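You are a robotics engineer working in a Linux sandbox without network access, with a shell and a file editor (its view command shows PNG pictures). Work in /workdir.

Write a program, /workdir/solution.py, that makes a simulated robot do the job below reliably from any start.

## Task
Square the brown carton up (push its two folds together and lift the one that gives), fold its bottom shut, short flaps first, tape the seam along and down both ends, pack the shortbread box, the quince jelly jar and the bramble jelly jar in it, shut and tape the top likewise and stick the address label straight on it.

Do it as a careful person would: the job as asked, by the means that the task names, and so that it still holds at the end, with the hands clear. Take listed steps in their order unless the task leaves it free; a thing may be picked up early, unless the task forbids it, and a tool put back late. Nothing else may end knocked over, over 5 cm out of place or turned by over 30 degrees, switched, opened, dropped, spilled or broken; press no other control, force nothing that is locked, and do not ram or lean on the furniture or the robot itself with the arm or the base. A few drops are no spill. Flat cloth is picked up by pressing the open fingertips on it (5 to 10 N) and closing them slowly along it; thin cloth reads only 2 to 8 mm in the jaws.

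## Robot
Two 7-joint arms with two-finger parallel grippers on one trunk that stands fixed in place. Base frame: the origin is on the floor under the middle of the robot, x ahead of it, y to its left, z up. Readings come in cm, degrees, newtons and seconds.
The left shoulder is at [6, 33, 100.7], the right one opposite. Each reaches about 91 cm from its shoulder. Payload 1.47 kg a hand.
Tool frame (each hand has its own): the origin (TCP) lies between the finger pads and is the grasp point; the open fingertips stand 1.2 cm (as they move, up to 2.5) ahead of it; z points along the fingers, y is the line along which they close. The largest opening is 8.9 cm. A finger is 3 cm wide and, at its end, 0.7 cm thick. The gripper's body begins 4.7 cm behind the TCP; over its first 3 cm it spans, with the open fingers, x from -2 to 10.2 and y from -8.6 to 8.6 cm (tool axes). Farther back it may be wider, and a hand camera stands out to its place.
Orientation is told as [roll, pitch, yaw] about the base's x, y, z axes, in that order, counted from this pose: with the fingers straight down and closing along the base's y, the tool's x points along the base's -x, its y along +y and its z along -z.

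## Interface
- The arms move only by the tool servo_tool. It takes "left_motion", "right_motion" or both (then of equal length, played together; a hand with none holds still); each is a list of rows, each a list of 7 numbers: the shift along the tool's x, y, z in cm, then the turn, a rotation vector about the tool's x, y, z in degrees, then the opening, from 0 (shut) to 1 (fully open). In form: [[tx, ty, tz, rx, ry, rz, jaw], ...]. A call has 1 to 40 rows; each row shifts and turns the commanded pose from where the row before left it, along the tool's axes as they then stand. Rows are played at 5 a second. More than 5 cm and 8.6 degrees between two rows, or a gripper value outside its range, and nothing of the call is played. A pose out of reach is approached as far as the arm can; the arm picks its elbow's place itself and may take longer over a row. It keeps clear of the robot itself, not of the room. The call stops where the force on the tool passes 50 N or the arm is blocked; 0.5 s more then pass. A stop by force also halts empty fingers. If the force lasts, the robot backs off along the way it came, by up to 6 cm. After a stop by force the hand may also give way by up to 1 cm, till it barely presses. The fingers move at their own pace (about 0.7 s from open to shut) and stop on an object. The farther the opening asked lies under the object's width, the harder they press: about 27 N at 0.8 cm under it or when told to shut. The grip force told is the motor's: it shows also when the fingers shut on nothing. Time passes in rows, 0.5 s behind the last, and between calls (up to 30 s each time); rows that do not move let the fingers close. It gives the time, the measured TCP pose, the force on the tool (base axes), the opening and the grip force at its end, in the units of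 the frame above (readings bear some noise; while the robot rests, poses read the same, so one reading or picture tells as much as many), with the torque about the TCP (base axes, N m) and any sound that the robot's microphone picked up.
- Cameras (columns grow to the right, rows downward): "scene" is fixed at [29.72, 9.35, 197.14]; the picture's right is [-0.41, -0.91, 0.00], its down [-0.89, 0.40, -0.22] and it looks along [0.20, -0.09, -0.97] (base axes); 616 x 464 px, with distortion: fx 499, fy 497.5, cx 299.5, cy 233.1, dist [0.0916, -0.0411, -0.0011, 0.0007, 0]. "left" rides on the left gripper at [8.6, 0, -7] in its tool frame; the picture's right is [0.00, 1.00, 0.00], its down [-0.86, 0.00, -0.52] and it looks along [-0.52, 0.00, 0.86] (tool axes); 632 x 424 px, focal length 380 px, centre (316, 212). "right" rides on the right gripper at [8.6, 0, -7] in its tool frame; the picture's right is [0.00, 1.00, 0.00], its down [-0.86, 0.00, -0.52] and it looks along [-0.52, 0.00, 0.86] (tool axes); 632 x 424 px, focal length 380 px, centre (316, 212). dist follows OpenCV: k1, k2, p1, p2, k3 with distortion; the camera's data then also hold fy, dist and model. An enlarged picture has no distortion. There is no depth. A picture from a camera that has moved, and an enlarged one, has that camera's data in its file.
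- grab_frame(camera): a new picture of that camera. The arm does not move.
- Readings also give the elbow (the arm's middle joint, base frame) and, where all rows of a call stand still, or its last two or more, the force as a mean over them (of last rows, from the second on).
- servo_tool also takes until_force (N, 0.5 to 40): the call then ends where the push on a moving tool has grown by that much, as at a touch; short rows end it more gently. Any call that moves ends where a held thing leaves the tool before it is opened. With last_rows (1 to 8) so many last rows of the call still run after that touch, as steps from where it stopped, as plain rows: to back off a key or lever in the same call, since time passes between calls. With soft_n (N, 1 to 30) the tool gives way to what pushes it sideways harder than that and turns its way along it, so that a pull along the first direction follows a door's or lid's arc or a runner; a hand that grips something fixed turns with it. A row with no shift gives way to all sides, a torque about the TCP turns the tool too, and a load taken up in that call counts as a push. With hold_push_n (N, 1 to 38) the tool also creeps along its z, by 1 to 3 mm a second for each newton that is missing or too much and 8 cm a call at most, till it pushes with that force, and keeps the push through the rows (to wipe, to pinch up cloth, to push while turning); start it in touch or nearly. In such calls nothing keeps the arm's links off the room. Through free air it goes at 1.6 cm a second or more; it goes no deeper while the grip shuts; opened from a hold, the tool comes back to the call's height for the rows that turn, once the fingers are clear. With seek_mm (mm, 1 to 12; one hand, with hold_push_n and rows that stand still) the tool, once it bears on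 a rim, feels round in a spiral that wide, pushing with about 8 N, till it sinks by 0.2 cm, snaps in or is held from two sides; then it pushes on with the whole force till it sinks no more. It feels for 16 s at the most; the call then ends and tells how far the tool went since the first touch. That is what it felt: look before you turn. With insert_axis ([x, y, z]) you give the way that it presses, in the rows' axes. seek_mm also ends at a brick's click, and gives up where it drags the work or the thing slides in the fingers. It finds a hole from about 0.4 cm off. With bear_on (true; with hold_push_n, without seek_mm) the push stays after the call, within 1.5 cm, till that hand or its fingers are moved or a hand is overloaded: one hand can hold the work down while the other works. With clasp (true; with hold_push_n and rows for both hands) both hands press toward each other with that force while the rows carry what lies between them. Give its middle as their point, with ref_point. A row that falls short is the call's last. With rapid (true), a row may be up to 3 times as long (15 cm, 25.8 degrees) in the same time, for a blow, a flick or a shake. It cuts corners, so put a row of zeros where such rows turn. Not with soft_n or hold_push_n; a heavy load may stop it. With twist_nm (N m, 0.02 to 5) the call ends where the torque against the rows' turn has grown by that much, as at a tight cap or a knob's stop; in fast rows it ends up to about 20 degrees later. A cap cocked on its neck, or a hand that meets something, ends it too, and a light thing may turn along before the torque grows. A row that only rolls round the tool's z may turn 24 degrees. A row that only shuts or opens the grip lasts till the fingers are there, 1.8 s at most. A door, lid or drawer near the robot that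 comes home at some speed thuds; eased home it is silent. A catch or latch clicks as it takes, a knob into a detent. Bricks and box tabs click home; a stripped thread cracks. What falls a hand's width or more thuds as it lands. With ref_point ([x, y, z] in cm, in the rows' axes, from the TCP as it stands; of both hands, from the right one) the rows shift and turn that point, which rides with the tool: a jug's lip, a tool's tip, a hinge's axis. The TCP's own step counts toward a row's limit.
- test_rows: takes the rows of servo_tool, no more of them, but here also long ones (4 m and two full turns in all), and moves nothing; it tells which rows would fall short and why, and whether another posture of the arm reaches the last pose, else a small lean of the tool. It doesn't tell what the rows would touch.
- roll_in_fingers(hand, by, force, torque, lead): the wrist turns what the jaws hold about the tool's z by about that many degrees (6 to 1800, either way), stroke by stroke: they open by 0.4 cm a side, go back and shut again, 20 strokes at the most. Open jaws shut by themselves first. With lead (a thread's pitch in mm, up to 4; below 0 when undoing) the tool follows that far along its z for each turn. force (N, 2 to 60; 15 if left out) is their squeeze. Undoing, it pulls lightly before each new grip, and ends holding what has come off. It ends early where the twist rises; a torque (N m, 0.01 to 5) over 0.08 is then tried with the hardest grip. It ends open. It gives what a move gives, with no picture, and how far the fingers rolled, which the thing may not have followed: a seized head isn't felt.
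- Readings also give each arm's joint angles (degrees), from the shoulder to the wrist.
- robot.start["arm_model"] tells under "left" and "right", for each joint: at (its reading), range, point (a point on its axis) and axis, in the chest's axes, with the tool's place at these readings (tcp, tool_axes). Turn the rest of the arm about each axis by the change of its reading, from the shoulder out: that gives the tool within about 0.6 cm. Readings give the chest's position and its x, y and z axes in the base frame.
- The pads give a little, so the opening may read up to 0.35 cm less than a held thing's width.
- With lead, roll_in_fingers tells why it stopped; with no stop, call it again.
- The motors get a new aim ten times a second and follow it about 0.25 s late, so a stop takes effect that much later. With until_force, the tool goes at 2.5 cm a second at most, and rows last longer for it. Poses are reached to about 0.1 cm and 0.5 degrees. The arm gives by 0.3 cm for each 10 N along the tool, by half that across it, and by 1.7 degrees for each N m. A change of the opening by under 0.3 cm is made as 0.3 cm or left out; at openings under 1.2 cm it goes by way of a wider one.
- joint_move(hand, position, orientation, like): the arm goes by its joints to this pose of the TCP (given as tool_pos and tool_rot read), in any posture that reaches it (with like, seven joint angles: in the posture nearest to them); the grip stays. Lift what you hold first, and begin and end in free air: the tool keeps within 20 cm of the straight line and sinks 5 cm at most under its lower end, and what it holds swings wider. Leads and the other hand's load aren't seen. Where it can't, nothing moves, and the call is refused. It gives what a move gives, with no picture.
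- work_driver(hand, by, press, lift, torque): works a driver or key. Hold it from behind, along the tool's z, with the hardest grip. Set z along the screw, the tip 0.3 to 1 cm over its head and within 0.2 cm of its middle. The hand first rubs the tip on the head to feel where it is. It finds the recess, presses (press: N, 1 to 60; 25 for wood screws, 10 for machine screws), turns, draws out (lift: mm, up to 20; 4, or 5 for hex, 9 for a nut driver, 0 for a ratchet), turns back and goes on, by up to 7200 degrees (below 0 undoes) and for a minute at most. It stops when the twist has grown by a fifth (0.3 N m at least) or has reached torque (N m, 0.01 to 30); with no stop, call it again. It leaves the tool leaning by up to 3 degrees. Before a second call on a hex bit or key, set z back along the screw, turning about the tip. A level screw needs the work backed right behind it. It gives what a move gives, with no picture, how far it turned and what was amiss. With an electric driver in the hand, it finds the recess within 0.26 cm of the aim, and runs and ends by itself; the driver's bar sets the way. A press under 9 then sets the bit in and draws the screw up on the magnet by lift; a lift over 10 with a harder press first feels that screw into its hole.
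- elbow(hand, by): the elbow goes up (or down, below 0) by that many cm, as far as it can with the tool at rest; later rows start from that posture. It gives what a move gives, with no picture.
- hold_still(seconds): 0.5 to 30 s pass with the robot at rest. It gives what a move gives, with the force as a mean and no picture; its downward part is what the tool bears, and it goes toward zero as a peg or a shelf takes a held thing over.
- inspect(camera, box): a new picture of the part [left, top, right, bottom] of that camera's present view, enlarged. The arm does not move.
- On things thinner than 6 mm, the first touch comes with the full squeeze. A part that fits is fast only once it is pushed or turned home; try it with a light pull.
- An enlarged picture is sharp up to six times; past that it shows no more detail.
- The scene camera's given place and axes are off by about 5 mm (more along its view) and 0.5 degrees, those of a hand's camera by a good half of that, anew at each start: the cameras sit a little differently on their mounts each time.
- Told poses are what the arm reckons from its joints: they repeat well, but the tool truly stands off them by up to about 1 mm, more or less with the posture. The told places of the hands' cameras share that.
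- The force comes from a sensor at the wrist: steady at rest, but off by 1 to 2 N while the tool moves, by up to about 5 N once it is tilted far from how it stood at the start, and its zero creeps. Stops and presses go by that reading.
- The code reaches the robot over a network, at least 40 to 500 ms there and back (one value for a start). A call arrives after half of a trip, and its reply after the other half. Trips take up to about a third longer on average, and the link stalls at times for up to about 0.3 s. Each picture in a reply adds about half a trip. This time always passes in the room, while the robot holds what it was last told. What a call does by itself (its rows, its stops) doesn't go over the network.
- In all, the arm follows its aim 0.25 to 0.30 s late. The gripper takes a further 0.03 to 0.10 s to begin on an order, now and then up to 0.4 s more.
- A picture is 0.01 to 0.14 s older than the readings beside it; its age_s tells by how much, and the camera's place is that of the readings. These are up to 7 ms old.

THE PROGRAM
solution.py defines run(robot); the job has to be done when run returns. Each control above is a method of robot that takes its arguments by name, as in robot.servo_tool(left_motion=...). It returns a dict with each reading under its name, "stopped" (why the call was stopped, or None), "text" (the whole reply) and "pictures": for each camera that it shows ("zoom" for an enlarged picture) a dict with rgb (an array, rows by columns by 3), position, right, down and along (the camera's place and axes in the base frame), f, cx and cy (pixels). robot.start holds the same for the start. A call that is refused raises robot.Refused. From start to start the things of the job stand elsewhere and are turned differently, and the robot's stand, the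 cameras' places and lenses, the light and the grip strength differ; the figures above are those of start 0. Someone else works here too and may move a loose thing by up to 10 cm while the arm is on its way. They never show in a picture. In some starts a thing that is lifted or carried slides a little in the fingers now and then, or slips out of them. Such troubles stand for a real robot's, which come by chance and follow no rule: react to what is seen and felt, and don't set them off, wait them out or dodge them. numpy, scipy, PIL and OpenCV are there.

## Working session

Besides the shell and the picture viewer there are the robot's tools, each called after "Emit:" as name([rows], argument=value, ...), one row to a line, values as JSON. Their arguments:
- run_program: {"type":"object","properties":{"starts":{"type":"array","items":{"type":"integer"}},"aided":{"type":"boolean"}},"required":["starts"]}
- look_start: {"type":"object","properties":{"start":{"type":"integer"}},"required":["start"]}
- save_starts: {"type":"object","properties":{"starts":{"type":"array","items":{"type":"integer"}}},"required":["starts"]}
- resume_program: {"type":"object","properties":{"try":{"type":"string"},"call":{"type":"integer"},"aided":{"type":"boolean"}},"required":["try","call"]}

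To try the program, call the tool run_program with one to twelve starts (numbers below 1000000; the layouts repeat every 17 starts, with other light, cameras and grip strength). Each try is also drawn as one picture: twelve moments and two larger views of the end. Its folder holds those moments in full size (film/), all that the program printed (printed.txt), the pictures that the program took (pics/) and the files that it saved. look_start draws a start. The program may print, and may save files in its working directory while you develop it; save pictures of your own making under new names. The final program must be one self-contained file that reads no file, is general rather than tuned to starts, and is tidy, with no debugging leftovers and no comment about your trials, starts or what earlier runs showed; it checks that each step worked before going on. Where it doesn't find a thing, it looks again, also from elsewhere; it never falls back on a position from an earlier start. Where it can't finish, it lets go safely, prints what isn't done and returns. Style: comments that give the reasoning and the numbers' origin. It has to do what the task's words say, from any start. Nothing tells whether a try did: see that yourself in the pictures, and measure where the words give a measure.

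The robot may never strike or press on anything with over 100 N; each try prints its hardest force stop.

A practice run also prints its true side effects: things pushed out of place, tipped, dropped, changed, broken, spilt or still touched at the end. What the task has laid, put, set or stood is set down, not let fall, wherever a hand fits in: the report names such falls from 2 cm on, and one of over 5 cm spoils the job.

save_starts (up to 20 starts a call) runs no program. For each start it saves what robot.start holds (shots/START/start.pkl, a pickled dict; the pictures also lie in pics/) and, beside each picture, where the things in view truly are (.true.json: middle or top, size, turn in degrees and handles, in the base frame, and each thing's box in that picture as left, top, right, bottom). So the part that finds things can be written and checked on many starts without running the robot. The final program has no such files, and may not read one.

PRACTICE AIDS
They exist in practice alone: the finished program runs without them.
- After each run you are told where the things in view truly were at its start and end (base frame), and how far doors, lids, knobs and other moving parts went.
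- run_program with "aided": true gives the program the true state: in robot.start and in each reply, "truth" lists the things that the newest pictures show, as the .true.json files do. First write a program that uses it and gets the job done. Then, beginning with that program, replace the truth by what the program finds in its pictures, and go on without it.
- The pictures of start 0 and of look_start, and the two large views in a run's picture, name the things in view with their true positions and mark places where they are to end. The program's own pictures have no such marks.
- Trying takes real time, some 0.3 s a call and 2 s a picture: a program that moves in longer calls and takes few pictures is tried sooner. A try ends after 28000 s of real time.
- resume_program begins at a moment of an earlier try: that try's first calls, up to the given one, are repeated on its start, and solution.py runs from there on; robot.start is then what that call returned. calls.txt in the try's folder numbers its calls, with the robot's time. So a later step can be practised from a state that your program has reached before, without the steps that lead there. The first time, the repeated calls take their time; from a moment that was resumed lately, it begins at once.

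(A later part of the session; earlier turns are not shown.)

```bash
        side = 1 if hand == "left" else -1
        for y in (None, 30, 55, 8, 42):
            if y is not None:
                views = self.look(**{hand: self.overview(side * y)})
            if views:
                found = find(views, shape, self.table, vec(WORK_X, views[0].eye[1]), **limits)
                if found.match > GOOD_MATCH:
                    return found
        raise Failed(f"the {name} is not to be seen")

    def carton_view(self, hand):
        """From the front and the side, so that the upright corners stand against the table."""
        x, y = min(self.carton.at[0], 66), self.carton.at[1]
        side = 1 if hand == "left" else -1
        return camera_at(vec(x - 17, y + 17 * side, self.table + 46), vec(x - 3, y + 2 * side, self.table + 6))

    def see_carton(self, *shapes):
        """Finds the carton in whichever of these stances fits best, and returns that one's number."""
        for again in (False, True):
            if again or not self.views:
                self.views = self.look(**{hand: self.carton_view(hand) for hand in HANDS})
            fits = [find(self.views, shape, self.table, self.carton.at, CROSSWISE, 30, 80) for shape in shapes]
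            best = int(np.argmax([found.match for found in fits]))
            moved = flat_distance(fits[best].at, self.carton.at)
            if fits[best].match > GOOD_MATCH / 2:
                self.carton = fits[best]
            if fits[best].match > GOOD_MATCH and (again or moved < 12):
                return best
        raise Failed("the carton does not stand as it should")

    def survey(self):
        for hand in sorted(HANDS, key=lambda h: flat_distance(self.arms.aim[h].at, READY[h]), reverse=True):
            self.arms.ready(hand)
        views = self.look(left=self.overview(28), right=self.overview(-30))
        self.free = sum(view.plan(view.masks["table"], self.table) for view in views) > 0.5
        self.carton = self.search(FLAT, "flat carton", "left", views, yaw=CROSSWISE, yaw_range=80)
        for good in GOODS:
            self.goods[good] = self.search(good.shape, good.name, "left", views[:1])
        self.gun = self.search(GUN, "tape gun", "right", views[1:])
        self.label = self.search(LABEL, "label", "right", views[1:])

    def feel_table(self):
        """Touches the table's top on the clear spot nearest to the middle of the work."""
        room = cv2.distanceTransform(self.free.astype(np.uint8), cv2.DIST_L2, 5) * PLAN_STEP
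        far = np.hypot(PLAN_X[:, None] - 58, PLAN_Y[None] - self.gun.at[1] - 6)
        i, j = np.unravel_index(np.argmin(far + 1000 * (room < 3)), far.shape)
        hand = "left" if PLAN_Y[j] > 0 else "right"
        down = tips_at(vec(PLAN_X[i], PLAN_Y[j], self.table), rpy(0, 0, 180), 0)
        self.arms.go(hand, shifted(down, UP * 16), shifted(down, UP * 4))
        if not self.arms.go(hand, shifted(down, -UP * 2), step=0.3, touch=3):
            raise Setback("the table is not where it was seen")
        felt = self.arms.measured(hand).at[2] - down.at[2]
        self.arms.shift(hand, UP * 18)
        self.table += felt

    # ------------------------------------------------------------ trying and checking

    def achieve(self, done, action, tries=3):
        """Repeats an action until a look shows that it has worked."""
        trouble = "it did not come out right"
        for _ in range(tries):
            if done():
                return
            try:
                self.views = []
                action()
            except Setback as setback:
                trouble = str(setback)
                self.withdraw()
        if not done():
            raise Failed(trouble)

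    def attempt(self, action, *arguments, tries=3):
        """Repeats an action that checks itself."""
        for _ in range(tries):
            try:
                return action(*arguments)
            except Setback as setback:
                trouble = str(setback)
                self.views = []
                self.withdraw()
        raise Failed(trouble)

    def withdraw(self):
        """Takes the empty hands back along their fingers, up, and to their starting posture."""
        arms = self.arms
        for hand in HANDS:
            if hand == arms.carrying:
                continue
            try:
                here = arms.measured(hand)
                if here.at[2] < self.table + 26:
                    back = shifted(here, UP * 1.5 - here.axes[:, 2] * 4)
                    arms.go(hand, back, shifted(back, UP * max(0, self.table + 28 - back.at[2])), step=2)
                arms.ready(hand)
            except Setback:
                continue  # the other hand may still come clear, and the next look tells the rest

    # ------------------------------------------------------------ making room

    def work_y(self, beside_gun):
        """So far left of the gun's handle, but no farther right than the left arm reaches."""
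        return max(self.gun.at[1] + beside_gun, -5)

    def in_the_way(self, x, y, radius):
        """Whether the flat carton, or the left hand at the carton's end, will pass over this spot.

        The hand and its camera stand out 28 cm from the carton's middle when it clasps.
        """
        hand = (x - radius < WORK_X + 5) & (y - radius < self.work_y(31) + 28)
        card = (x - radius < WORK_X + 12) & (y - radius < self.work_y(32.5) + 13)
        return hand | card

    def extra_lean(self, good, at):
        """Leaning the hand brings the wrist nearer to the shoulder, for things beyond upright reach."""
        beyond = flat_distance(at, SHOULDER["left"]) - UPRIGHT_REACH
        return max(0, math.degrees(math.asin(np.clip(beyond / WRIST, -1, 0.7))) - good.lean)

    def needs_parking(self, good):
        found = self.goods[good]
        ends = [0] if good.shape.period == 0 else [-3.5, 3.5]  # the box counts as two discs
        discs = [found.at + heading(found.yaw) * end for end in ends]
        return self.extra_lean(good, found.at) > 1 or any(self.in_the_way(x, y, 2.8) for x, y, _ in discs)

    def parking_spot(self, good):
        """The nearest clear spot out of the way, and the height at which the good can get there."""
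        x, y = np.meshgrid(PLAN_X, PLAN_Y, indexing="ij")
        start = self.goods[good].at
        room = cv2.distanceTransform(self.free.astype(np.uint8), cv2.DIST_L2, 5) * PLAN_STEP
        reach = np.hypot(x - SHOULDER["left"][0], y - SHOULDER["left"][1])
        usable = (room > good.radius + 2) & (reach < UPRIGHT_REACH - 1) & ~self.in_the_way(x, y, good.radius + 0.7)
        length = np.maximum(np.hypot(x - start[0], y - start[1]), 0.1)
        crossed = np.zeros_like(usable)
        for other, found in self.goods.items():
            if other is not good:
                dx, dy = found.at[:2] - start[:2]
                usable &= np.hypot(x - found.at[0], y - found.at[1]) > good.radius + other.radius + 3
                share = np.clip(((x - start[0]) * dx + (y - start[1]) * dy) / length ** 2, 0, 1)
                crossed |= (np.hypot((x - start[0]) * share - dx, (y - start[1]) * share - dy)
                            < good.radius + other.radius + 1.5)
        if not usable.any():
            raise Failed(f"there is no room to put the {good.name} aside")
        best = np.unravel_index(np.argmin(np.where(usable, length + 10 * crossed, np.inf)), x.shape)
        return vec(x[best], y[best], self.table), 8 if crossed[best] else 2

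    def mark_free(self, good):
        at = self.goods[good].at
        self.free |= (np.hypot(PLAN_X[:, None] - at[0], PLAN_Y[None] - at[1]) < good.radius + 3) & (
            PLAN_X[:, None] > PLAN_X[self.free.sum(1) > 40][0])

    def make_room(self):
        for good in sorted(GOODS, key=lambda g: -self.goods[g].at[1]):
            self.achieve(lambda: not self.needs_parking(good), lambda: self.park(good))

    def park(self, good):
        axes, height = self.pick(good)
        self.mark_free(good)
        spot, lift = self.parking_spot(good)
        start = Pose(self.arms.aim["left"].at, axes)
        end = Pose(spot + UP * height, axes)
        self.arms.go("left", shifted(start, UP * lift), shifted(end, UP * lift), step=2)
        self.set_down(good, end)
        self.goods[good] = self.goods[good]._replace(at=spot)
        self.hover(good)

    # ------------------------------------------------------------ handling the goods

    def grasp_pose(self, good):
        """The left hand's pose on the good, and its axes once the good hangs square in the jaws."""
        found = self.goods[good]
        outward = bearing(found.at - SHOULDER["left"])
        if good.shape.period:
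            yaw = outward + wrap(found.yaw - outward, 180)
        else:
            def clear(yaw):  # the open fingers stand 3.5 to 4.7 cm from the jar's axis
                fingers = [found.at + heading(yaw + 90) * side for side in (-4.1, 4.1)]
                return min(flat_distance(f, o.at) for f in fingers for g, o in self.goods.items() if g is not good)
            yaw = max((outward + d for d in (0, 25, -25, 50, -50, 75)), key=lambda yaw: min(clear(yaw), 4.5))
        extra = self.extra_lean(good, found.at)
        axes = turn(np.cross(heading(outward), UP), extra) @ rpy(0, good.lean, 180 + yaw)
        at = vec(*found.at[:2], self.table + good.height + 0.6)  # high, to keep the hand above the flaps
        return Pose(at, axes, (good.width + 2.6) / STROKE), rpy(0, good.lean + extra * cosd(yaw - outward), 180 + yaw)

    def hover(self, good):
        """Brings the left hand over the good and finds it from there, until it stays where it was seen."""
        for _ in range(4):
            grasp, _ = self.grasp_pose(good)
            above = shifted(grasp, -grasp.axes[:, 2] * 9, 1)
            if flat_distance(self.arms.aim["left"].at, above.at) > 5:
                self.arms.go("left", above._replace(at=vec(*above.at[:2], self.table + 26)))
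            before = self.goods[good]
            found = find(self.look(left=above), good.shape, self.table, before.at, radius=14)
            if found.match < GOOD_MATCH:
                self.arms.shift("left", UP * 12)
                found = self.search(good.shape, good.name, "left")
            self.goods[good] = found
            if flat_distance(found.at, before.at) < 2 and abs(wrap(found.yaw - before.yaw, 180)) < 30:
                return
        raise Setback(f"the {good.name} does not stay in its place")

    def pick(self, good):
        """Grips the good. Returns the hand's axes with the good upright, and the TCP's height on it."""
        self.hover(good)
        grasp, axes = self.grasp_pose(good)
        self.arms.go("left", shifted(grasp, -grasp.axes[:, 2] * 7))
        self.arms.approach(left=[grasp], step=1)
        self.arms.grip("left", (good.width - 1.2) / STROKE)
        if abs(self.arms.width("left") - good.width) > 0.7:
            self.arms.grip("left", 1)
            raise Setback(f"the fingers missed the {good.name}")
        self.arms.carrying = "left"
        return axes, grasp.at[2] - self.table

    def set_down(self, good, pose, rise=9):
        """Lowers the good until it stands, lets go and lifts the hand."""
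        self.arms.go("left", shifted(pose, -UP * 0.8), step=0.3, touch=3)
        self.arms.carrying = None
        self.arms.grip("left", (good.width + 1) / STROKE)
        self.arms.shift("left", UP * rise, step=2)

    def slot(self, good):
        along, across = carton_axes(self.carton.yaw)
        return self.carton.at + along * good.slot[0] + across * good.slot[1] + UP * 2 * BOARD

    def is_packed(self, good):
        views = self.look(left=camera_at(self.carton.at + vec(-5, 2, 42), self.carton.at - X * 1))
        found = find(views, good.shape, self.table + 2 * BOARD, self.slot(good), radius=8)
        along, across = carton_axes(self.carton.yaw)
        offset = found.at - self.carton.at
        return found.match > GOOD_MATCH / 2 and abs(offset @ along) < LENGTH / 2 and abs(offset @ across) < WIDTH / 2

    def pack(self, good):
        """Lowers the good into its slot.

        The hand is nearly as wide as the carton is long, so the slots lie near the middle. Its
        camera stays outside the nearest long flap, and its lean keeps its body inside that flap.
        """
        arms = self.arms
        self.see_carton(standing(SHUT_END))
        self.views = []
        if self.extra_lean(good, self.goods[good].at) > 1:
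            self.park(good)
        axes, height = self.pick(good)
        start = Pose(arms.aim["left"].at, axes)
        first, last = bearing(axes[:, 0]) + 180, self.carton.yaw + 90 + good.slot[2]
        end = Pose(self.slot(good) + UP * height, rpy(0, good.lean, last))
        clear = UP * (SHUT_END + OPEN_END + 2)  # over the standing flaps
        inward = (self.carton.at - self.slot(good)) * vec(0.5, 0.5, 0)
        between = Pose((start.at + end.at) / 2 + clear, rpy(0, good.lean, (first + last) / 2))
        arms.go("left", shifted(start, UP * 3), shifted(start, clear), between, shifted(end, clear + inward),
                step=3, swing=7)
        for nudge in (0, 0.4, -0.4):
            target = shifted(end, unit(inward) * nudge)
            arms.go("left", shifted(target, UP * 11 + inward), shifted(target, UP * 8), shifted(target, UP * 1.2),
                    step=1, touch=5)
            if arms.aim["left"].at[2] < target.at[2] + 2:
                self.set_down(good, target, rise=18)
                del self.goods[good]
                return
            arms.shift("left", UP * 4, step=2)
        arms.go("left", shifted(end, clear + inward), between, shifted(start, clear), shifted(start, UP * 2), step=3)
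        self.set_down(good, start)
        raise Setback(f"the {good.name} does not go into its place")

    # ------------------------------------------------------------ squaring the carton

    def flat_is_placed(self):
        self.see_carton(FLAT)
        goal = vec(WORK_X, self.work_y(32.5))
        return flat_distance(self.carton.at, goal) < 1.5 and abs(self.carton.yaw - CROSSWISE) < 4

    def place_flat(self):
        """Slides the flat carton, under two fingertips, to where both hands reach its folds."""
        arms, yaw = self.arms, self.carton.yaw
        start = self.carton.at + heading(yaw) * WIDTH / 2
        end = vec(WORK_X, self.work_y(32.5) - WIDTH / 2, self.table)
        hand = min(HANDS, key=lambda h: flat_distance(SHOULDER[h], (start + end) / 2))
        spin = CROSSWISE - yaw
        on_top = tips_at(start + UP * 2 * BOARD, turn(UP, -spin / 2) @ rpy(0, 15, 180), 1)
        arms.go(hand, shifted(on_top, UP * 16), shifted(on_top, UP * 9))
        if not arms.go(hand, shifted(on_top, -UP * 0.5), step=0.5, touch=5) or arms.aim[hand].at[2] > on_top.at[2] + 1.5:
            raise Setback("the fingers did not come down on the flat carton")
        pressed = shifted(arms.aim[hand], -UP * 0.35)  # about 10 N
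        arms.go(hand, *[Pose(start + (end - start) * s + turn(UP, spin * s) @ (pressed.at - start),
                             turn(UP, spin * s) @ pressed.axes) for s in np.linspace(0, 1, 5)], step=2, swing=5)
        arms.shift(hand, UP * 14)

    def calibrate(self):
        """Sees the flat carton from three sides with each camera, and corrects the cameras' mounts."""
        middle = self.carton.at + heading(self.carton.yaw) * WIDTH / 2
        views = list(self.views)
        for back, aside, height, spin in ((9, 22, 42, 75), (12, 14, 40, -25)):
            views += self.look(**{hand: camera_at(middle + vec(-back, aside * side, height), middle + vec(-1, 4 * side, 0),
                                                  heading(-spin * side)) for hand, side in zip(HANDS, (1, -1))})
        found = fit(views, FLAT, self.table, vec(*self.carton.at[:2], self.carton.yaw), list(self.mounts.values()))
        if found.match < GOOD_MATCH:  # the carton has been moved meanwhile
            for mount in self.mounts.values():
                mount[:] = 0
            raise Setback("the pictures of the flat carton do not agree")
        self.carton = found

    def square(self):
        """Pushes the two folds together and lifts the right one, which gives.

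        The left fingertips brace the left fold. The creases spring back by 45 degrees, so the
        right hand leans the carton on, past square, as far as the creases go.
        """
        arms, origin = self.arms, self.carton.at
        along, across = carton_axes(self.carton.yaw)
        give = 0.103  # cm that each arm yields sideways to one newton, at this reach
        slide = 10  # the carton is let slide to the right, which keeps the left hand off the goods

        def brace(s, tilt=6, z=0.0):
            axes = frame(along * sind(tilt) - UP * cosd(tilt), -along)
            corner = origin + along * s + UP * (z + 2 * HALF_FINGER * sind(tilt) - 0.05)
            return tips_at(corner + axes[:, 0] * HALF_FINGER, axes, 0.5)

        def lifter(s, z, tilt=13, gap=6):
            """The right hand with the pad of its outer finger at s and z."""
            axes = frame(-along * sind(tilt) - UP * cosd(tilt), across)
            pad = origin + along * s + UP * z
            return tips_at(pad - (along * cosd(tilt) - UP * sind(tilt)) * gap / 2, axes, gap / STROKE)

        def astride(skew, slid, push, down, tilt, gap=3.5):
            """The right hand astride the lifted fold: one fingertip on each wall."""
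            r = WIDTH - gap * sind(tilt) / sind(skew) * min(1, (skew - 16) / 45)
            return lifter(slid + LENGTH / 2 + r * cosd(skew) + BOARD * sind(skew) - push,
                          2 * BOARD + r * sind(skew) - down, tilt, gap)

        left_fold, right_fold, edge = -LENGTH / 2, LENGTH / 2 + WIDTH, 0.72  # edge: the upper board's height
        arms.move(left=[brace(left_fold - 1, z=z) for z in (16, 9)], right=[lifter(right_fold + 1, z) for z in (16, 9)])
        arms.approach(left=[brace(left_fold - 1, z=1.2)], right=[lifter(right_fold + 1, 1.8)], step=1)
        arms.move(left=[brace(left_fold - 1, z=0.05)], right=[lifter(right_fold + 1, edge)], step=0.6)
        push = 26 * give  # the pad has to carry the fold by friction alone at first
        arms.move(left=[brace(left_fold + push)], right=[lifter(right_fold - push, edge)], step=0.6)
        arms.move(left=[brace(left_fold + push)], step=0.5,
                  right=[lifter(LENGTH / 2 + WIDTH * cosd(a) - push, edge + WIDTH * sind(a)) for a in (8, 16)])
        left, right = [], []
        for skew, force, slid, tilt, gap in ((25, 17, 0, 14, 6), (35, 12, 1, 18, 5.5), (45, 10, 3, 22, 5),
                                             (55, 9, 5, 26, 4.5), (65, 8, 7, 28, 4), (75, 7, 9, 30, 3.5),
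                                             (85, 6, slide, 30, 3.5), (92, 6, slide, 30, 3.5)):
            lean = max(6, skew - 64)  # the brace leans away from the rising wall
            rise = 2 * HALF_FINGER * sind(lean) * cosd(skew) / sind(skew) if skew > 60 else 0
            left.append(brace(slid + left_fold + force * give + rise - 0.3 * sind(skew), lean))
            right.append(astride(skew, slid, force * give, 0, tilt, gap))
        arms.move(left=left[:5], right=right[:5], step=1.2)
        arms.move(left=left[5:], right=right[5:], step=1.2)
        # From here the right hand alone holds the carton, by pressing it onto the table.
        arms.go("right", astride(92, slide, 0.6, 1.3, 30), step=0.6)
        arms.go("left", brace(slide - 11.8, 28), brace(slide - 14, 28, 3), brace(slide - 17, 10, 20), step=2)
        arms.go("left", Pose(vec(45, origin[1] + 24, self.table + 28), rpy(0, 0, 180)))
        for last in (107, 122, 137):
            arms.go("right", *[astride(a, slide, 0.5, np.interp(a, (92, 115, 148), (1.3, 0.7, 0.4)), min(30, 90 - a / 2))
                               for a in (last - 10, last - 5, last)], step=1)
        arms.go("right", *[astride(a, slide, 0, 0, min(30, 90 - a / 2)) for a in (128, 117, 105, 92)],
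                astride(88, slide, -2, -4, 30), astride(88, slide, -4, -12, 20), step=1.5)
        self.carton = self.carton._replace(at=origin + along * slide)

    # ------------------------------------------------------------ turning and moving the carton

    def tumble(self, goal, ahead, below):
        """Clasps the short walls and turns the carton's near side up.

        ahead and below are how far it reaches from the walls' middle, away from the robot and down.
        """
        arms, yaw = self.arms, self.carton.yaw
        across = carton_axes(yaw)[1]
        offset, toe, pitch, squeeze = 1.5, 45, 65, 0.9  # the offset keeps the hands clear of the table
        start = self.carton.at + UP * (below + offset) - across * offset
        end = vec(*goal, self.table + ahead + offset - 0.1)
        arms.move(**together([clasp(start + UP * 16 - across * 3, yaw, 4, 30, toe), clasp(start + UP * 8, yaw, 2.5, pitch, toe)]))
        arms.approach(**together([clasp(start, yaw, 1.5, pitch, toe)]), step=1)
        self.squeeze(clasp(start, yaw, -squeeze, pitch, toe))
        stations = []
        for s in np.linspace(0, 1, 7):  # the lowest corner stays 1.2 cm above the table
            height = self.table + (below + offset) * cosd(90 * s) + (ahead + offset) * sind(90 * s) + 1.2
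            stations.append(clasp(vec(*(start + (end - start) * s)[:2], height), yaw + (CROSSWISE - yaw) * s,
                                  -squeeze, pitch - 90 * s, toe))
        self.carton = self.carton._replace(at=vec(*goal, self.table))
        arms.move(**together(stations + [clasp(end, CROSSWISE, -squeeze, pitch - 90, toe)]), step=1.5)
        arms.move(**together([clasp(end, CROSSWISE, 1, pitch - 90, toe)]), step=0.7)
        arms.move(**together([clasp(end, CROSSWISE, 3, pitch - 90, toe), clasp(end + UP * 16, CROSSWISE, 5, 0, toe)]))

    def squeeze(self, poses):
        """Closes the clasp, and checks that both hands feel the carton between them."""
        arms = self.arms
        before = {hand: arms.force(hand) for hand in HANDS}
        arms.move(**together([poses]), step=0.8)
        apart = unit(poses["left"].at - poses["right"].at)
        felt = [(arms.force(hand) - before[hand]) @ apart * side for hand, side in zip(HANDS, (1, -1))]
        if not 2 < np.mean(felt) < 22:
            arms.move(**{hand: [shifted(poses[hand], apart * side * 4)] for hand, side in zip(HANDS, (1, -1))}, step=1)
            raise Setback("the hands did not get hold of the carton")

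    def turn_over(self, before, after, ahead, below):
        def goal():
            return WORK_X, self.work_y(31)
        self.achieve(lambda: self.see_carton(before, after) == 1, lambda: self.tumble(goal(), ahead, below))

    def bring(self, shape, y, yaw):
        """Has the standing carton stand at that place and yaw."""
        goal = vec(WORK_X, y, self.table)

        def there():
            self.see_carton(shape)
            return flat_distance(self.carton.at, goal) < 2.5 and abs(self.carton.yaw - yaw) < 5
        self.achieve(there, lambda: self.carry(goal, yaw, shape.level + 0.8))

    def carry(self, goal, yaw, height):
        arms, start, first = self.arms, self.carton.at + UP * height, self.carton.yaw
        end, squeeze = goal + UP * height, 0.7

        def station(middle, yaw, gap):  # these leans suit both arms at any yaw that is needed
            return clasp(middle, yaw, gap, (15, 50), (40, 35))
        arms.move(**together([station(start + UP * 18, first, 4), station(start + UP * 10, first, 3)]))
        arms.approach(**together([station(start + UP * 3, first, 2.5), station(start, first, 1.5)]), step=1)
        self.squeeze(station(start, first, -squeeze))
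        self.carton = self.carton._replace(at=goal)
        arms.move(**together([station(start + (end - start) * s + UP, first + (yaw - first) * s, -squeeze)
                              for s in np.linspace(0, 1, 6)] + [station(end - UP * 0.1, yaw, -squeeze)]), step=1.5)
        arms.move(**together([station(end, yaw, 1)]), step=0.7)
        arms.move(**together([station(end, yaw, 2.5), station(end + UP * 18, yaw, 4)]))

    # ------------------------------------------------------------ folding the flaps

    def at_mouth(self, foot):
        """Gives points by their place outward from the middle, across and up from the short flaps' creases."""
        along, across = carton_axes(self.carton.yaw)
        middle = self.carton.at + UP * (foot + SHORT_WALL / 2)
        outward = {"left": -along, "right": along}
        return outward, across, lambda hand, out, x, z: middle + outward[hand] * out + across * x + UP * z

    def fold_short_flaps(self, foot):
        """Pushes both short flaps in, past level, which takes most of the spring out of their creases."""
        outward, _, point = self.at_mouth(foot)

        def poke(*stations):
            paths = {}
            for hand, out in outward.items():
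                axes = frame(-UP * cosd(40) - out * sind(40), out)
                paths[hand] = [tips_at(point(hand, s, 0, z) - axes[:, 0] * HALF_FINGER, axes, 0) for s, z in stations]
            return paths
        self.arms.move(**poke((16, 14), (15, 8)))
        self.arms.approach(**poke((14.5, 3)), step=1)
        self.arms.move(**poke((13.1, 3), (11, 3.3), (9.3, 3.4), (7.7, 3.0), (6.8, 2.1), (6.5, 0.6), (6.7, -1.3)), step=1)
        self.arms.move(**poke((6.7, 4), (15, 6), (16, 12)), step=1.5)

    def fold_long_flaps(self, foot):
        """Folds the far and then the near long flap over the short ones.

        A long flap jams on a short one that has sprung up. So each hand comes in from its end
        with the jaws spread, holds its short flap down with one finger, and closes the other
        finger over the long flap. The two hands' sideways pushes cancel.
        """
        arms = self.arms
        outward, across, point = self.at_mouth(foot)

        def span(hand, near, far, down):
            """The hand with the lower inner corners of its fingertips at near and far."""
            under = np.cross(unit(far - near), outward[hand])
            under *= -np.sign(under[2])
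            axes = frame(under * cosd(66) - outward[hand] * sind(66), under)  # flatter, the camera meets the wall
            jaw = min(1, np.linalg.norm(far - near) / STROKE)
            return tips_at((near + far) / 2 - axes[:, 0] * HALF_FINGER - UP * down, axes, jaw)

        def on_flap(angle, r):
            """Across and up, for a point outside the far flap, r from its crease."""
            return (WIDTH / 2 - r * sind(angle) + BOARD * cosd(angle), 0.4 + r * cosd(angle) + BOARD * sind(angle))

        def spread(hand, out, z, down=0.0, roll=8):
            near = point(hand, out, -1.1, z)
            return span(hand, near, near + (across * cosd(roll) + UP * sind(roll)) * STROKE, down)

        def far_flap(hand, angle, r, z=-0.4, down=1.5):
            return span(hand, point(hand, 8.5, -1.1, z), point(hand, 8.5, *on_flap(angle, r)), down)

        def near_flap(hand, angle, r, down=2.0, out=8):
            x, z = on_flap(angle, r)
            return span(hand, point(hand, out, -x, z), point(hand, out, 1.3, 0.85), down)

        def both(pose, *stations):
            return {hand: [pose(hand, *station) for station in stations] for hand in HANDS}

        arms.move(**both(spread, (17, 12), (16, 6)))
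        arms.approach(**both(spread, (15, 2.6), (8.5, 2.6)), step=1)
        arms.move(**both(spread, (8.5, -0.4, 1.5, 12)), step=0.8)
        # The jaws lag behind the arms, so each stretch is a call of its own.
        for stretch in ([(-15, 2.3), (0, 2.5), (15, 3.0), (30, 3.4)], [(45, 3.6), (60, 3.5)],
                        [(75, 3.4), (88, 3.4)], [(90, 3.4, 1.6, 1)]):
            arms.move(**both(far_flap, *stretch), step=0.5, swing=3)
        for hand in HANDS:  # one hand at a time changes its hold; the other keeps the far flap down
            here = arms.aim[hand]
            arms.go(hand, shifted(here, UP * 2.5), shifted(here, UP * 2.5 + outward[hand] * 6))
            arms.go(hand, *[near_flap(hand, -25, 2.4, -1, 14)] * 3)
            arms.go(hand, near_flap(hand, -25, 2.4, -1), step=2)
            arms.go(hand, near_flap(hand, -22, 2.4), step=0.5)
        for stretch in ([(0, 3.2), (15, 3.9), (30, 4.3)], [(45, 4.3), (60, 4.0)], [(75, 3.6), (90, 3.3)]):
            arms.move(**both(near_flap, *stretch), step=0.5, swing=3)
        arms.move(**{hand: [shifted(arms.aim[hand], UP * z + outward[hand] * s) for z, s in ((3, 0), (5, 1), (7, 7), (16, 9))]
                     for hand in HANDS}, step=1.5)

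    def fold_shut(self, foot):
        opened, started, shut = standing(foot), standing(foot, 0, 55, 10), standing(foot, 52, 65, 10)
        self.bring(opened, self.work_y(31), CROSSWISE)
        self.achieve(lambda: self.see_carton(opened, started) == 1, lambda: self.fold_short_flaps(foot))
        self.achieve(lambda: self.see_carton(started, shut) == 1, lambda: self.fold_long_flaps(foot))

    # ------------------------------------------------------------ the tape gun

    def gun_grasp(self):
        along = heading(self.gun.yaw)
        return Pose(self.gun.at + turn(UP, self.gun.yaw) @ GUN_GRIP, frame(-UP, -along), 0.6)

    def gun_way(self):
        """From over the gun's place to hanging roller down, and the last joint's angle at the place.

        That joint is near an end of its travel there, so the hand turns half round away from that end.
        """
        over = shifted(self.gun_grasp(), UP * 26)
        off = wrap(bearing(over.at - SHOULDER["right"]) - self.gun.yaw)
        sense = -1 if off > -1 else 1
        y = max(over.at[1] - 4, -48)
        way = [Pose(over.at, over.axes), Pose(vec(62, y, self.table + 31), rpy(0, 0, 90 * sense)),
               Pose(vec(60, y, self.table + 35), rpy(0, 0, 180)), Pose(vec(62, max(y, -34), self.table + 40), rpy(0, 90, 180))]
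        return way, float(np.clip(off + 180 * sense, -165, 165))

    def pick_gun(self):
        arms = self.arms
        for _ in range(3):
            grasp, before = self.gun_grasp(), self.gun
            arms.by_joints("right", shifted(grasp, UP * 22), [bearing(grasp.at - SHOULDER["right"]), 20, 0, 80, 0, 80, self.gun_way()[1]])
            self.gun = find(self.look(right=shifted(grasp, UP * 11, 1)), GUN, self.table, before.at, before.yaw, 14, 40)
            if self.gun.match < GOOD_MATCH:
                arms.shift("right", UP * 12)
                arms.ready("right")
                self.gun = self.search(GUN, "tape gun", "right")
            elif flat_distance(self.gun.at, before.at) < 2 and abs(wrap(self.gun.yaw - before.yaw)) < 5:
                break
            else:
                arms.shift("right", UP * 12)
        grasp = self.gun_grasp()
        arms.go("right", shifted(grasp, UP * 7))
        arms.approach(right=[grasp], step=1)
        arms.grip("right", 0)
        if abs(arms.width("right") - 2.0) > 0.6:
            arms.grip("right", 0.6)
            raise Setback("the fingers missed the gun's handle")
        arms.carrying = "right"
        way = self.gun_way()[0]
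        arms.go("right", shifted(grasp, UP * 4, 0), way[0], step=2)
        arms.go("right", *way[1:], swing=6)

    def return_gun(self):
        arms, grasp = self.arms, self.gun_grasp()
        arms.go("right", *self.gun_way()[0][::-1], swing=6)
        arms.go("right", shifted(grasp, UP * 7, 0), step=2)
        arms.go("right", shifted(grasp, -UP * 0.5, 0), step=0.4, touch=4)
        arms.carrying = None
        arms.grip("right", 0.6)
        arms.shift("right", UP * 22)
        arms.ready("right")

    def run_tape(self, foot):
        """Rolls the tape up the right end, along the seam and down the left end, and cuts it.

        The tape takes where the roller presses with over 4 N. The left hand holds the carton all
        the while: ahead of the roller at first, then behind it.
        """
        arms = self.arms
        top = self.carton.at + UP * (foot + SHUT_END)
        ahead = -heading(self.carton.yaw)
        wall = END + ROLLER_RADIUS
        place = vec(0, 0, 0)  # the roller's aim: along the seam, above the top, and the gun's lean

        def gun_at(s, z, lean):
            barrel, side = ahead * sind(lean) - UP * cosd(lean), np.cross(UP, ahead)
            axes = frame(-side, -barrel)
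            # At the first end the wrist hangs low; skewing the gun lifts it over the label's stand.
            low = self.table + 21 - (top + UP * z - axes @ ROLLER)[2]
            if lean > 0 and low > 0:
                axes = turn(ahead, math.degrees(math.asin(low / WRIST))) @ axes
            return Pose(top + ahead * s + UP * z - axes @ ROLLER, axes)

        def roll(*stations, step=0.7, swing=3):
            arms.go("right", *[gun_at(*station) for station in stations], step=step, swing=swing)
            place[:] = stations[-1]

        def bear(normal, force, stiffness):
            gone = arms.press("right", ahead * normal[0] + UP * normal[1], force, zero, stiffness)
            place[:2] -= vec(*normal) * gone

        def hold(pose, force):
            arms.go("left", shifted(pose, UP * 12), shifted(pose, UP * 5))
            arms.go("left", shifted(pose, UP * 1.5), step=1)
            arms.go("left", shifted(pose, -UP * 0.3), step=0.7)
            arms.press("left", UP, force, left_zero, limit=1.5)

        # The spread fingertips come down on both long flaps at once.
        axes = frame(-UP * cosd(40) - ahead * sind(40), ahead)
        first_hold = tips_at(top + ahead * 9 - axes[:, 0] * HALF_FINGER, axes, 0.5)
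        arms.go("left", shifted(first_hold, UP * 14))
        left_zero = arms.force("left")
        hold(first_hold, 15)

        # A steep lean keeps the wall's push from prying the jaws open; the roll must clear the table.
        lean = 60 if foot > SHUT_END else 52
        roll((-wall - 5, 6, 45), step=3, swing=6)
        roll((-wall - 2.5, -TAPE_DOWN, lean), step=2)
        roll((-wall - 0.8, -TAPE_DOWN, lean))
        zero = arms.force("right")
        arms.heard.clear()
        bear((-1, 0), 6.5, 12)
        roll((place[0], -2.4, lean))
        bear((-1, 0), 6.5, 12)
        here = arms.measured("right")
        error = (here.at + here.axes @ ROLLER - top) @ ahead + wall
        roll((place[0], -0.8, lean))
        roll((error - 11.5, 0.1, lean), (error - 11.1, 0.65, lean - 5), (error - 10.5, 0.9, lean - 12), (error - 10, 1, 0), step=0.4)
        for s in (-10, -4, 2):
            if s > -10:
                roll((s, place[1], -9), step=1)  # at this lean the push passes through the grip
            bear((0, 1), 9, 20)

        # The tape now holds the flaps. The left hand makes way, and comes back over the gun.
        here = arms.aim["left"]
        arms.go("left", shifted(here, UP * 4), shifted(here, UP * 8 + ahead * 4),
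                Pose(vec(52, top[1] + 42, self.table + 38), rpy(0, 20, 180)))
        bear((0, 1), 9, 20)
        roll((9, place[1], -9), step=1)
        roll((9, place[1] + 0.25, -40), (9, place[1] + 0.1, -70))
        home = heading(bearing(SHOULDER["left"] - top))
        axes = frame(-UP * cosd(20) - home * sind(20), -ahead)
        second_hold = tips_at(top + axes[:, 0] * HALF_FINGER, axes, 0.7)
        crossing = Pose(vec(58, top[1] + 20, self.table + 46), axes, 0.7)
        arms.go("left", crossing, shifted(second_hold, UP * 14))
        left_zero = arms.force("left")
        hold(second_hold, 18)
        bear((0, 1), 5.5, 8)
        roll((error + 10.2, place[1], -70))
        # The roller goes round the last edge with some room, or it catches on the flaps' ends.
        roll((error + 11.3, 1.1, -72), (error + 12.4, 0.5, -80), (error + 12.6, -1.6, -80), step=0.5)
        for z in (-1.6, -3.0, -TAPE_DOWN):
            if z < -1.6:
                roll((place[0], z, -80))
            bear((1, 0), 6, 12)
        # Raising the handle brings the blade against the carton.
        end, before = place[0], len(arms.heard)
        for lean in (-55, -45, -40, -35):
            roll((end + 0.3, -TAPE_DOWN, lean))
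            if "snap" in arms.heard[before:]:
                break
        roll((end + 4, -TAPE_DOWN, -65), (end + 9, 0, -70), step=1.5)
        arms.go("left", shifted(arms.aim["left"], UP * 15), crossing,
                Pose(vec(50, top[1] + 46, self.table + 36), rpy(0, 20, 180), 1))
        arms.go("right", Pose(vec(52, top[1] + 8, self.table + 46), turn(UP, 20) @ rpy(0, 90, 180)), swing=6)

    def tape(self, foot):
        """The seam is set square to the right arm, which then reaches both its ends alike."""
        y = self.work_y(27.5)
        shut, taped = standing(foot, 52, 65, 10), standing(foot, 90, 90, 3)
        self.bring(shut, y, bearing(vec(WORK_X, y) - SHOULDER["right"][:2]) - 90)

        def action():
            self.pick_gun()
            self.run_tape(foot)
            self.return_gun()
        self.achieve(lambda: self.see_carton(shut, taped) == 1, action)
        self.bring(taped, self.work_y(31), CROSSWISE)

    # ------------------------------------------------------------ the label

    def stick_label(self):
        """Takes the label by its free end and lays it along the near top flap."""
        arms = self.arms
        self.see_carton(standing(SHUT_END, 90, 90, 3))
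        self.views = []
        pinched = 3.2  # from the label's middle to the fingertips

        def pinch(point, along, tilt, jaw):
            return tips_at(point, frame(along * cosd(tilt) - UP * sind(tilt), np.cross(along, UP)), jaw)

        at = self.label.at
        views = self.look(right=camera_at(vec(min(at[0] - 8, 58), at[1], self.table + 34), at + UP * 4))
        self.label = self.search(LABEL, "label", "right", views)
        outward = bearing(self.label.at - SHOULDER["right"])
        along = heading(outward + wrap(self.label.yaw - outward, 180))
        tip = self.label.at + UP * (self.label.form[0] + 0.2) - along * pinched
        start = pinch(tip - along * 6 + UP * 3, along, 20, 0.25)
        arms.by_joints("right", shifted(start, UP * 12), [outward - 10, 30, 0, 110, 0, -20, 90])
        arms.go("right", start, start)
        arms.approach(right=[pinch(tip - along * 2.5 + UP * 0.4, along, 20, 0.25), pinch(tip, along, 20, 0.25)], step=1)
        arms.grip("right", 0)
        arms.carrying = "right"
        arms.go("right", pinch(tip + UP * 6, along, 20, 0), pinch(tip + UP * 18, along, 20, 0), step=1.5)

        lengthwise, across = carton_axes(self.carton.yaw)
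        along = -lengthwise
        middle = self.carton.at + UP * 2 * SHUT_END - across * WIDTH / 4
        tip = middle - along * pinched
        arms.go("right", pinch(vec(56, (tip[1] + self.label.at[1]) / 2, self.table + 26), heading(50), 25, 0),
                pinch(tip + UP * 10, along, 25, 0), swing=6)
        # The hanging end touches first and sticks; the hand then sinks on an arc round it.
        arms.go("right", pinch(tip + UP * 5.4 + along * 1.3, along, 25, 0), step=1)
        arms.go("right", pinch(tip + UP * 4.4 + along * 1.2, along, 25, 0), pinch(tip + UP * 3.1 + along * 0.7, along, 25, 0),
                pinch(tip + UP * 1.6 + along * 0.2, along, 35, 0), step=0.5)

        def dab(s, side=0.0):
            return tips_at(middle + along * s + across * side, frame(-UP * cosd(25) - along * sind(25), across), 0)
        arms.go("left", shifted(dab(8), UP * 14), shifted(dab(4), UP * 2))
        zero = arms.force("left")
        arms.go("left", dab(4), step=0.7)
        depth = arms.press("left", UP, 8, zero)
        arms.carrying = None
        arms.grip("right", 0.15)
        arms.go("right", pinch(tip + UP * 2.6 - along * 3, along, 35, 0.15), pinch(tip + UP * 5 - along * 8, along, 35, 0.15), step=0.7)
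        arms.go("right", pinch(tip + UP * 16 - along * 18, along, 35, 0.15))
        # It is dabbed, not wiped: a wipe would drag the carton along.
        for s in (4.2, 2.1, 0, -2.1, -4.2):
            for side in (-1.2, 1.2):
                arms.go("left", shifted(arms.aim["left"], UP * 2), shifted(dab(s, side), UP * 1.5),
                        shifted(dab(s, side), -UP * (depth + 0.1)), step=0.8)
        arms.shift("left", UP * 14)
        arms.ready("right")

    # ------------------------------------------------------------ all of it

    def prepare(self):
        self.attempt(self.survey)
        self.attempt(self.feel_table)
        self.make_room()

    def square_up(self):
        def lay_out():
            self.achieve(self.flat_is_placed, self.place_flat, tries=4)

        def first_look():
            lay_out()
            self.calibrate()

        def action():
            lay_out()
            self.views = []
            self.square()
        self.attempt(first_look)
        lay_out()
        self.views = []
        self.square()
        self.achieve(lambda: self.see_carton(FLAT, lying(88, 4)) == 1, action)

    def fold_bottom(self):
        self.turn_over(lying(88, 4), standing(OPEN_END), OPEN_END, SIDE)
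        self.fold_shut(OPEN_END)

    def stand_upright(self):
        on_side = lying(90, 1, far_shut=True)
        self.turn_over(standing(OPEN_END, 90, 90, 3), on_side, SIDE, OPEN_END)
        self.turn_over(on_side, standing(SHUT_END), SHUT_END, SIDE)

    def pack_all(self):
        self.stand_upright()
        for good in GOODS:
            self.achieve(lambda: good not in self.goods and self.is_packed(good), lambda: self.pack(good))

    def steps(self):
        return [("finding the things", self.prepare),
                ("squaring the carton", self.square_up),
                ("folding the bottom", self.fold_bottom),
                ("taping the bottom", lambda: self.tape(OPEN_END)),
                ("packing", self.pack_all),
                ("folding the top", lambda: self.fold_shut(SHUT_END)),
                ("taping the top", lambda: self.tape(SHUT_END)),
                ("sticking the label on", lambda: self.attempt(self.stick_label))]


def run(robot):
    job = Job(robot)
    steps = job.steps()
    for number, (_, step) in enumerate(steps):
        try:
            step()
        except (Failed, Setback) as trouble:
            job.withdraw()
            print(f"Stopped, since {trouble}. Not done: {', '.join(name for name, _ in steps[number:])}.")
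            return
    job.withdraw()
    print("The carton is packed, taped and labelled.")
E
cat > dbg.py <<'E'


# ======================= development overlay =======================
import json, pickle, base64, traceback, time
from PIL import Image
FIRST, LAST, STATE = 0, 99, None
#CONFIG
def log(*a):
    with open('log.txt', 'a') as f: print(*a, file=f)
class Spy:
    def __init__(s, r): s.r = r; s.start = r.start; s.Refused = r.Refused; s.n = 0; s.T = {}; s.pic = 0; s.t = 0
    def __getattr__(s, name):
        def call(**kw):
            import sys
            fr = sys._getframe(1); who = []
            while fr and len(who) < 2:
                if fr.f_code.co_name not in ('move', 'go', 'shift', 'grip', 'approach', 'picture', 'look', 'by_joints', '<listcomp>', '<lambda>', 'roll', 'press'): who.append(f'{fr.f_code.co_name}:{fr.f_lineno}')
                fr = fr.f_back
            try: r = getattr(s.r, name)(**kw)
            except s.Refused as e: s.n += 1; log(s.n, 'REFUSED', name, who, e); raise
            s.n += 1; f = lambda a, n=1: ','.join(f'{x:.{n}f}' for x in a)
            if name == 'grab_frame':
                p = r['pictures'][kw['camera']]; nm = f'v{s.n:03d}_{kw["camera"]}'
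                json.dump({k: (v.tolist() if hasattr(v, 'tolist') else v) for k, v in p.items() if k != 'rgb'} | {'truth': r.get('truth')}, open(nm + '.json', 'w')); Image.fromarray(p['rgb']).save(nm + '.png')
                s.T.update({t['name']: t for t in r.get('truth') or []}); log(s.n, 'PIC', nm, who[0])
                return r
            hands = [h for h in HANDS if h + '_motion' in kw or kw.get('hand') == h]
            extra = [l[:150] for l in r['text'].split('\n') if not l.startswith(('left_', 'right_', 'chest', 't:', 'left joints', 'right joints', 'stops so far', 'hardest'))]
            log(s.n, f"[{r['t']:.0f}]", who[0], *[f"{h[0].upper()} {f(r[h+'_tool_pos'])} F {f(r[h+'_ft_force'], 0)} w{r[h+'_grip_width']:.1f} j {f(r[h+'_joint angles'], 0)}" for h in hands], *[e.replace('the force on the tool changed by as much as was asked; the commanded pose now is', 'TOUCH').replace('; the commanded pose is now the measured one', '') for e in extra])
            return r
        return call
_find, _fit = find, fit
SPY = None
def fit(views, shape, table, pose, *a, **kw):
    r = _fit(views, shape, table, pose, *a, **kw)
    log('   FIT', shape.colour, f'lv{shape.level:.1f}', np.round(shape.form[:3], 0).tolist(), '->', np.round(r.at[:2], 2).tolist(), round(r.yaw, 1), np.round(r.form, 1 if len(r.form) < 5 else 0).tolist(), f'm{r.match:.2f}')
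    return r
_see = Job.see_carton
def see(self, *shapes):
    try: return _see(self, *shapes)
    finally:
        c = SPY.T.get('brown carton')
        if c: log('   TRUE', c['centre'], c['yaw'], c['tilt'], *[''.join(w[0] for w in k.split()[2:]) + f"={t['now']:.0f}" for k, t in sorted(SPY.T.items()) if 'now' in t and abs(t['now']) > 2.5])
        SPY.T.clear()
Job.see_carton = see
_wd = Job.withdraw
def wd(self):
    import sys
    e = sys.exc_info()[1]
    if e: log('!! ', type(e).__name__, e, [f'{f.name}:{f.lineno}' for f in traceback.extract_tb(e.__traceback__)][-4:])
    _wd(self)
Job.withdraw = wd
_steps = Job.steps
def dump(job):
    d = dict(table=job.table, mounts=job.mounts, free=np.packbits(job.free).tobytes(), goods={g.name: tuple(f) for g, f in job.goods.items()}, **{k: tuple(getattr(job, k)) for k in ('carton', 'gun', 'label')})
    d['extra'] = {k: tuple(v) for k, v in vars(job).items() if isinstance(v, Found) and k not in d}
    return base64.b85encode(__import__('zlib').compress(pickle.dumps(d))).decode()
def restore(job, text):
    d = pickle.loads(__import__('zlib').decompress(base64.b85decode(text)))
    job.table, job.mounts = d['table'], d['mounts']
    job.free = np.unpackbits(np.frombuffer(d['free'], np.uint8)).reshape(len(PLAN_X), -1) > 0
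    job.goods = {g: Found(*d['goods'][g.name]) for g in GOODS if g.name in d['goods']}
    for k in ('carton', 'gun', 'label'): setattr(job, k, Found(*d[k]))
    for k, v in d['extra'].items(): setattr(job, k, Found(*v))
    for h in HANDS: job.arms.aim[h] = job.arms.aim[h]._replace(jaw=min(1, job.arms.width(h) / STROKE))
def steps(self):
    if STATE: restore(self, STATE[0]); SPY.n = STATE[1]
    def wrapped(i, name, f):
        def g():
            log('=====', i, name, 'call', SPY.n)
            if i: open(f'state{i}.txt', 'w').write(repr((dump(self), SPY.n)))
            f()
            if i == LAST: open(f'state{i+1}.txt', 'w').write(repr((dump(self), SPY.n)))
            if i == 1: log('   MOUNTS', round(self.table, 2), *[(np.degrees(m[:3]).round(2).tolist(), m[3:].round(2).tolist()) for m in self.mounts.values()])
        return name, g
    return [wrapped(i, *s) for i, s in enumerate(_steps(self)) if FIRST <= i <= LAST]
Job.steps = steps
_run = run
def run(robot):
    global SPY
    SPY = Spy(robot); _run(SPY); log('===== end', SPY.n)
E
cat > mk <<'E'
#!/usr/bin/env python3
"""mk [final] | mk [last=N] [from=RUNDIR:N] [extra.py]"""
import sys, os, glob, py_compile
os.chdir('/workdir/src')
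s = ''.join(open(f).read() for f in sorted(glob.glob('p[0-9]_*.py')))
if 'final' not in sys.argv:
    cfg = ''; extra = ''
    for a in sys.argv[1:]:
        if a.startswith('last='): cfg += f'LAST = {a[5:]}\n'
        elif a.startswith('from='):
            d, n = a[5:].split(':'); d = glob.glob(f'/workdir/runs/{d}*')[0]; st = open(f'{d}/state{n}.txt').read()
            cfg += f'FIRST = {n}\nSTATE = {st}\n'; print(os.path.basename(d), 'call', eval(st)[1])
        else: extra += open(a).read()
    s += open('dbg.py').read().replace('#CONFIG\n', cfg) + extra
open('/workdir/solution.py', 'w').write(s); py_compile.compile('/workdir/solution.py', doraise=True)
E
cat > lg <<'E'
#!/bin/bash
# lg RUN [pattern] : summary of a run's log; lg RUN from to : calls
d=$(ls -d /workdir/runs/$1* | tail -1)
if [[ "$2" =~ ^[0-9]+$ ]]; then awk -v a=$2 -v b=$3 '$1 ~ /^[0-9]+$/ {n=$1} n>=a && n<=b' $d/log.txt | if [ -z "$4" ]; then sed -E 's/ j [-0-9,]+//g'; else cat; fi | cut -c1-230
else grep -E "${2:-=====|FIT|TRUE|!!|MOUNT|REFUSED|leant|reach|blocked|limit|thud}" $d/log.txt | sed -E 's/ j [-0-9,]+//g' | cut -c1-230; fi
E
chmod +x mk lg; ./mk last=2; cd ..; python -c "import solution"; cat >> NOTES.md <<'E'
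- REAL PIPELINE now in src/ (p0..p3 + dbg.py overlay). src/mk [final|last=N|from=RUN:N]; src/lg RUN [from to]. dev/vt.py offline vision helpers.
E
```

```text
(no output)
```

Emit:
run_program(starts=[17], aided=true)

```text
start 17: the program ran to its end; ended at 234 s after 104 calls; force stops 0; side effects: none; picture: runs/060_start17/film.png
truly, at the start (base frame, cm): brown carton middle [69.4, 10.8, 74.2], turned -93.0 degrees; shortbread box middle [64.6, 41.2, 76.2], turned -163.0 degrees; brown carton inside top [65.5, 11.0, 80.3], turned -93.0 degrees; quince jelly jar middle [55.6, 31.9, 77.0], turned -65.0 degrees; bramble jelly jar middle [71.6, 27.9, 77.0], turned -4.0 degrees; address label middle [62.9, -43.2, 81.5], turned -75.0 degrees; brown carton right bottom flap middle [61.4, -5.4, 74.4], turned to -0.0 degrees (shut 90.0, open 0.0); brown carton back bottom flap middle [61.3, -0.9, 75.0], turned to 0.0 degrees (shut 90.0, open 0.0); brown carton left bottom flap middle [62.4, 15.6, 74.8], turned to 0.0 degrees (shut 90.0, open 0.0); brown carton front bottom flap middle [61.8, 11.1, 74.2], turned to 0.0 degrees (shut 90.0, open 0.0); brown carton back wall middle [68.9, -1.2, 75.0], turned to 178.0 degrees (shut 90.0, open 0.0); brown carton left wall middle [69.6, 15.3, 74.8], turned to 2.0 degrees (shut 90.0, open 0.0); red tape gun middle [71.9, -23.8, 76.9], turned 5.0 degrees; brown carton back top flap middle [76.5, -1.5, 75.0], turned to 0.0 degrees (shut 90.0, open 0.0); brown carton left top flap middle [76.9, 15.0, 74.8], turned to 0.0 degrees (shut 90.0, open 0.0)
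truly, at the end (base frame, cm): brown carton middle [53.7, 3.8, 84.6], turned -88.0 degrees; shortbread box middle [64.6, 41.2, 76.2], turned -163.0 degrees; brown carton inside top [59.9, 3.9, 88.6], turned -88.0 degrees; bramble jelly jar middle [71.6, 27.9, 77.0], turned -4.0 degrees; address label middle [62.9, -43.2, 81.5], turned -75.0 degrees; brown carton left bottom flap middle [59.6, 11.3, 88.9], turned to 87.7 degrees (shut 90.0, open 0.0); brown carton left wall middle [59.6, 14.4, 84.6], turned to 87.9 degrees (shut 90.0, open 0.0); brown carton right bottom flap middle [60.2, -3.9, 88.9], turned to 88.0 degrees (shut 90.0, open 0.0); brown carton front bottom flap middle [56.0, 3.8, 91.3], turned to 48.0 degrees (shut 90.0, open 0.0); brown carton left top flap middle [59.6, 14.4, 77.4], turned to -0.0 degrees (shut 90.0, open 0.0); brown carton back bottom flap middle [63.7, 3.6, 91.1], turned to 52.4 degrees (shut 90.0, open 0.0); label stand middle [65.5, -42.5, 77.7], turned -75.0 degrees; brown carton front top flap middle [53.8, 3.8, 77.0], turned to 1.1 degrees (shut 90.0, open 0.0); brown carton back wall middle [66.1, 3.7, 84.6], turned to 92.1 degrees (shut 90.0, open 0.0); red tape gun middle [71.9, -23.8, 76.9], turned 5.0 degrees; brown carton back top flap middle [66.1, 3.7, 77.0], turned to -0.5 degrees (shut 90.0, open 0.0)
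truly, parts that move: brown carton right bottom flap turns from 90 (shut) to 0 (open) degrees: -0 at the start, -0 to 113.4 on the way, 88 at the end; brown carton back bottom flap turns from 90 (shut) to 0 (open) degrees: 0 at the start, 0 to 90.9 on the way, 52.4 at the end; brown carton left bottom flap turns from 90 (shut) to 0 (open) degrees: 0 at the start, 0 to 114.2 on the way, 87.7 at the end; brown carton front bottom flap turns from 90 (shut) to 0 (open) degrees: 0 at the start, 0 to 90.5 on the way, 48 at the end; brown carton back wall turns from 90 (shut) to 0 (open) degrees: 178 at the start, 45 to 178 on the way, 92.1 at the end; brown carton left wall turns from 90 (shut) to 0 (open) degrees: 2 at the start, 2 to 135 on the way, 87.9 at the end; brown carton back top flap turns from 90 (shut) to 0 (open) degrees: 0 at the start, -6.5 to 4 on the way, -0.5 at the end; brown carton left top flap turns from 90 (shut) to 0 (open) degrees: 0 at the start, 0 to 0 on the way, -0 at the end
The carton is packed, taped and labelled.
```

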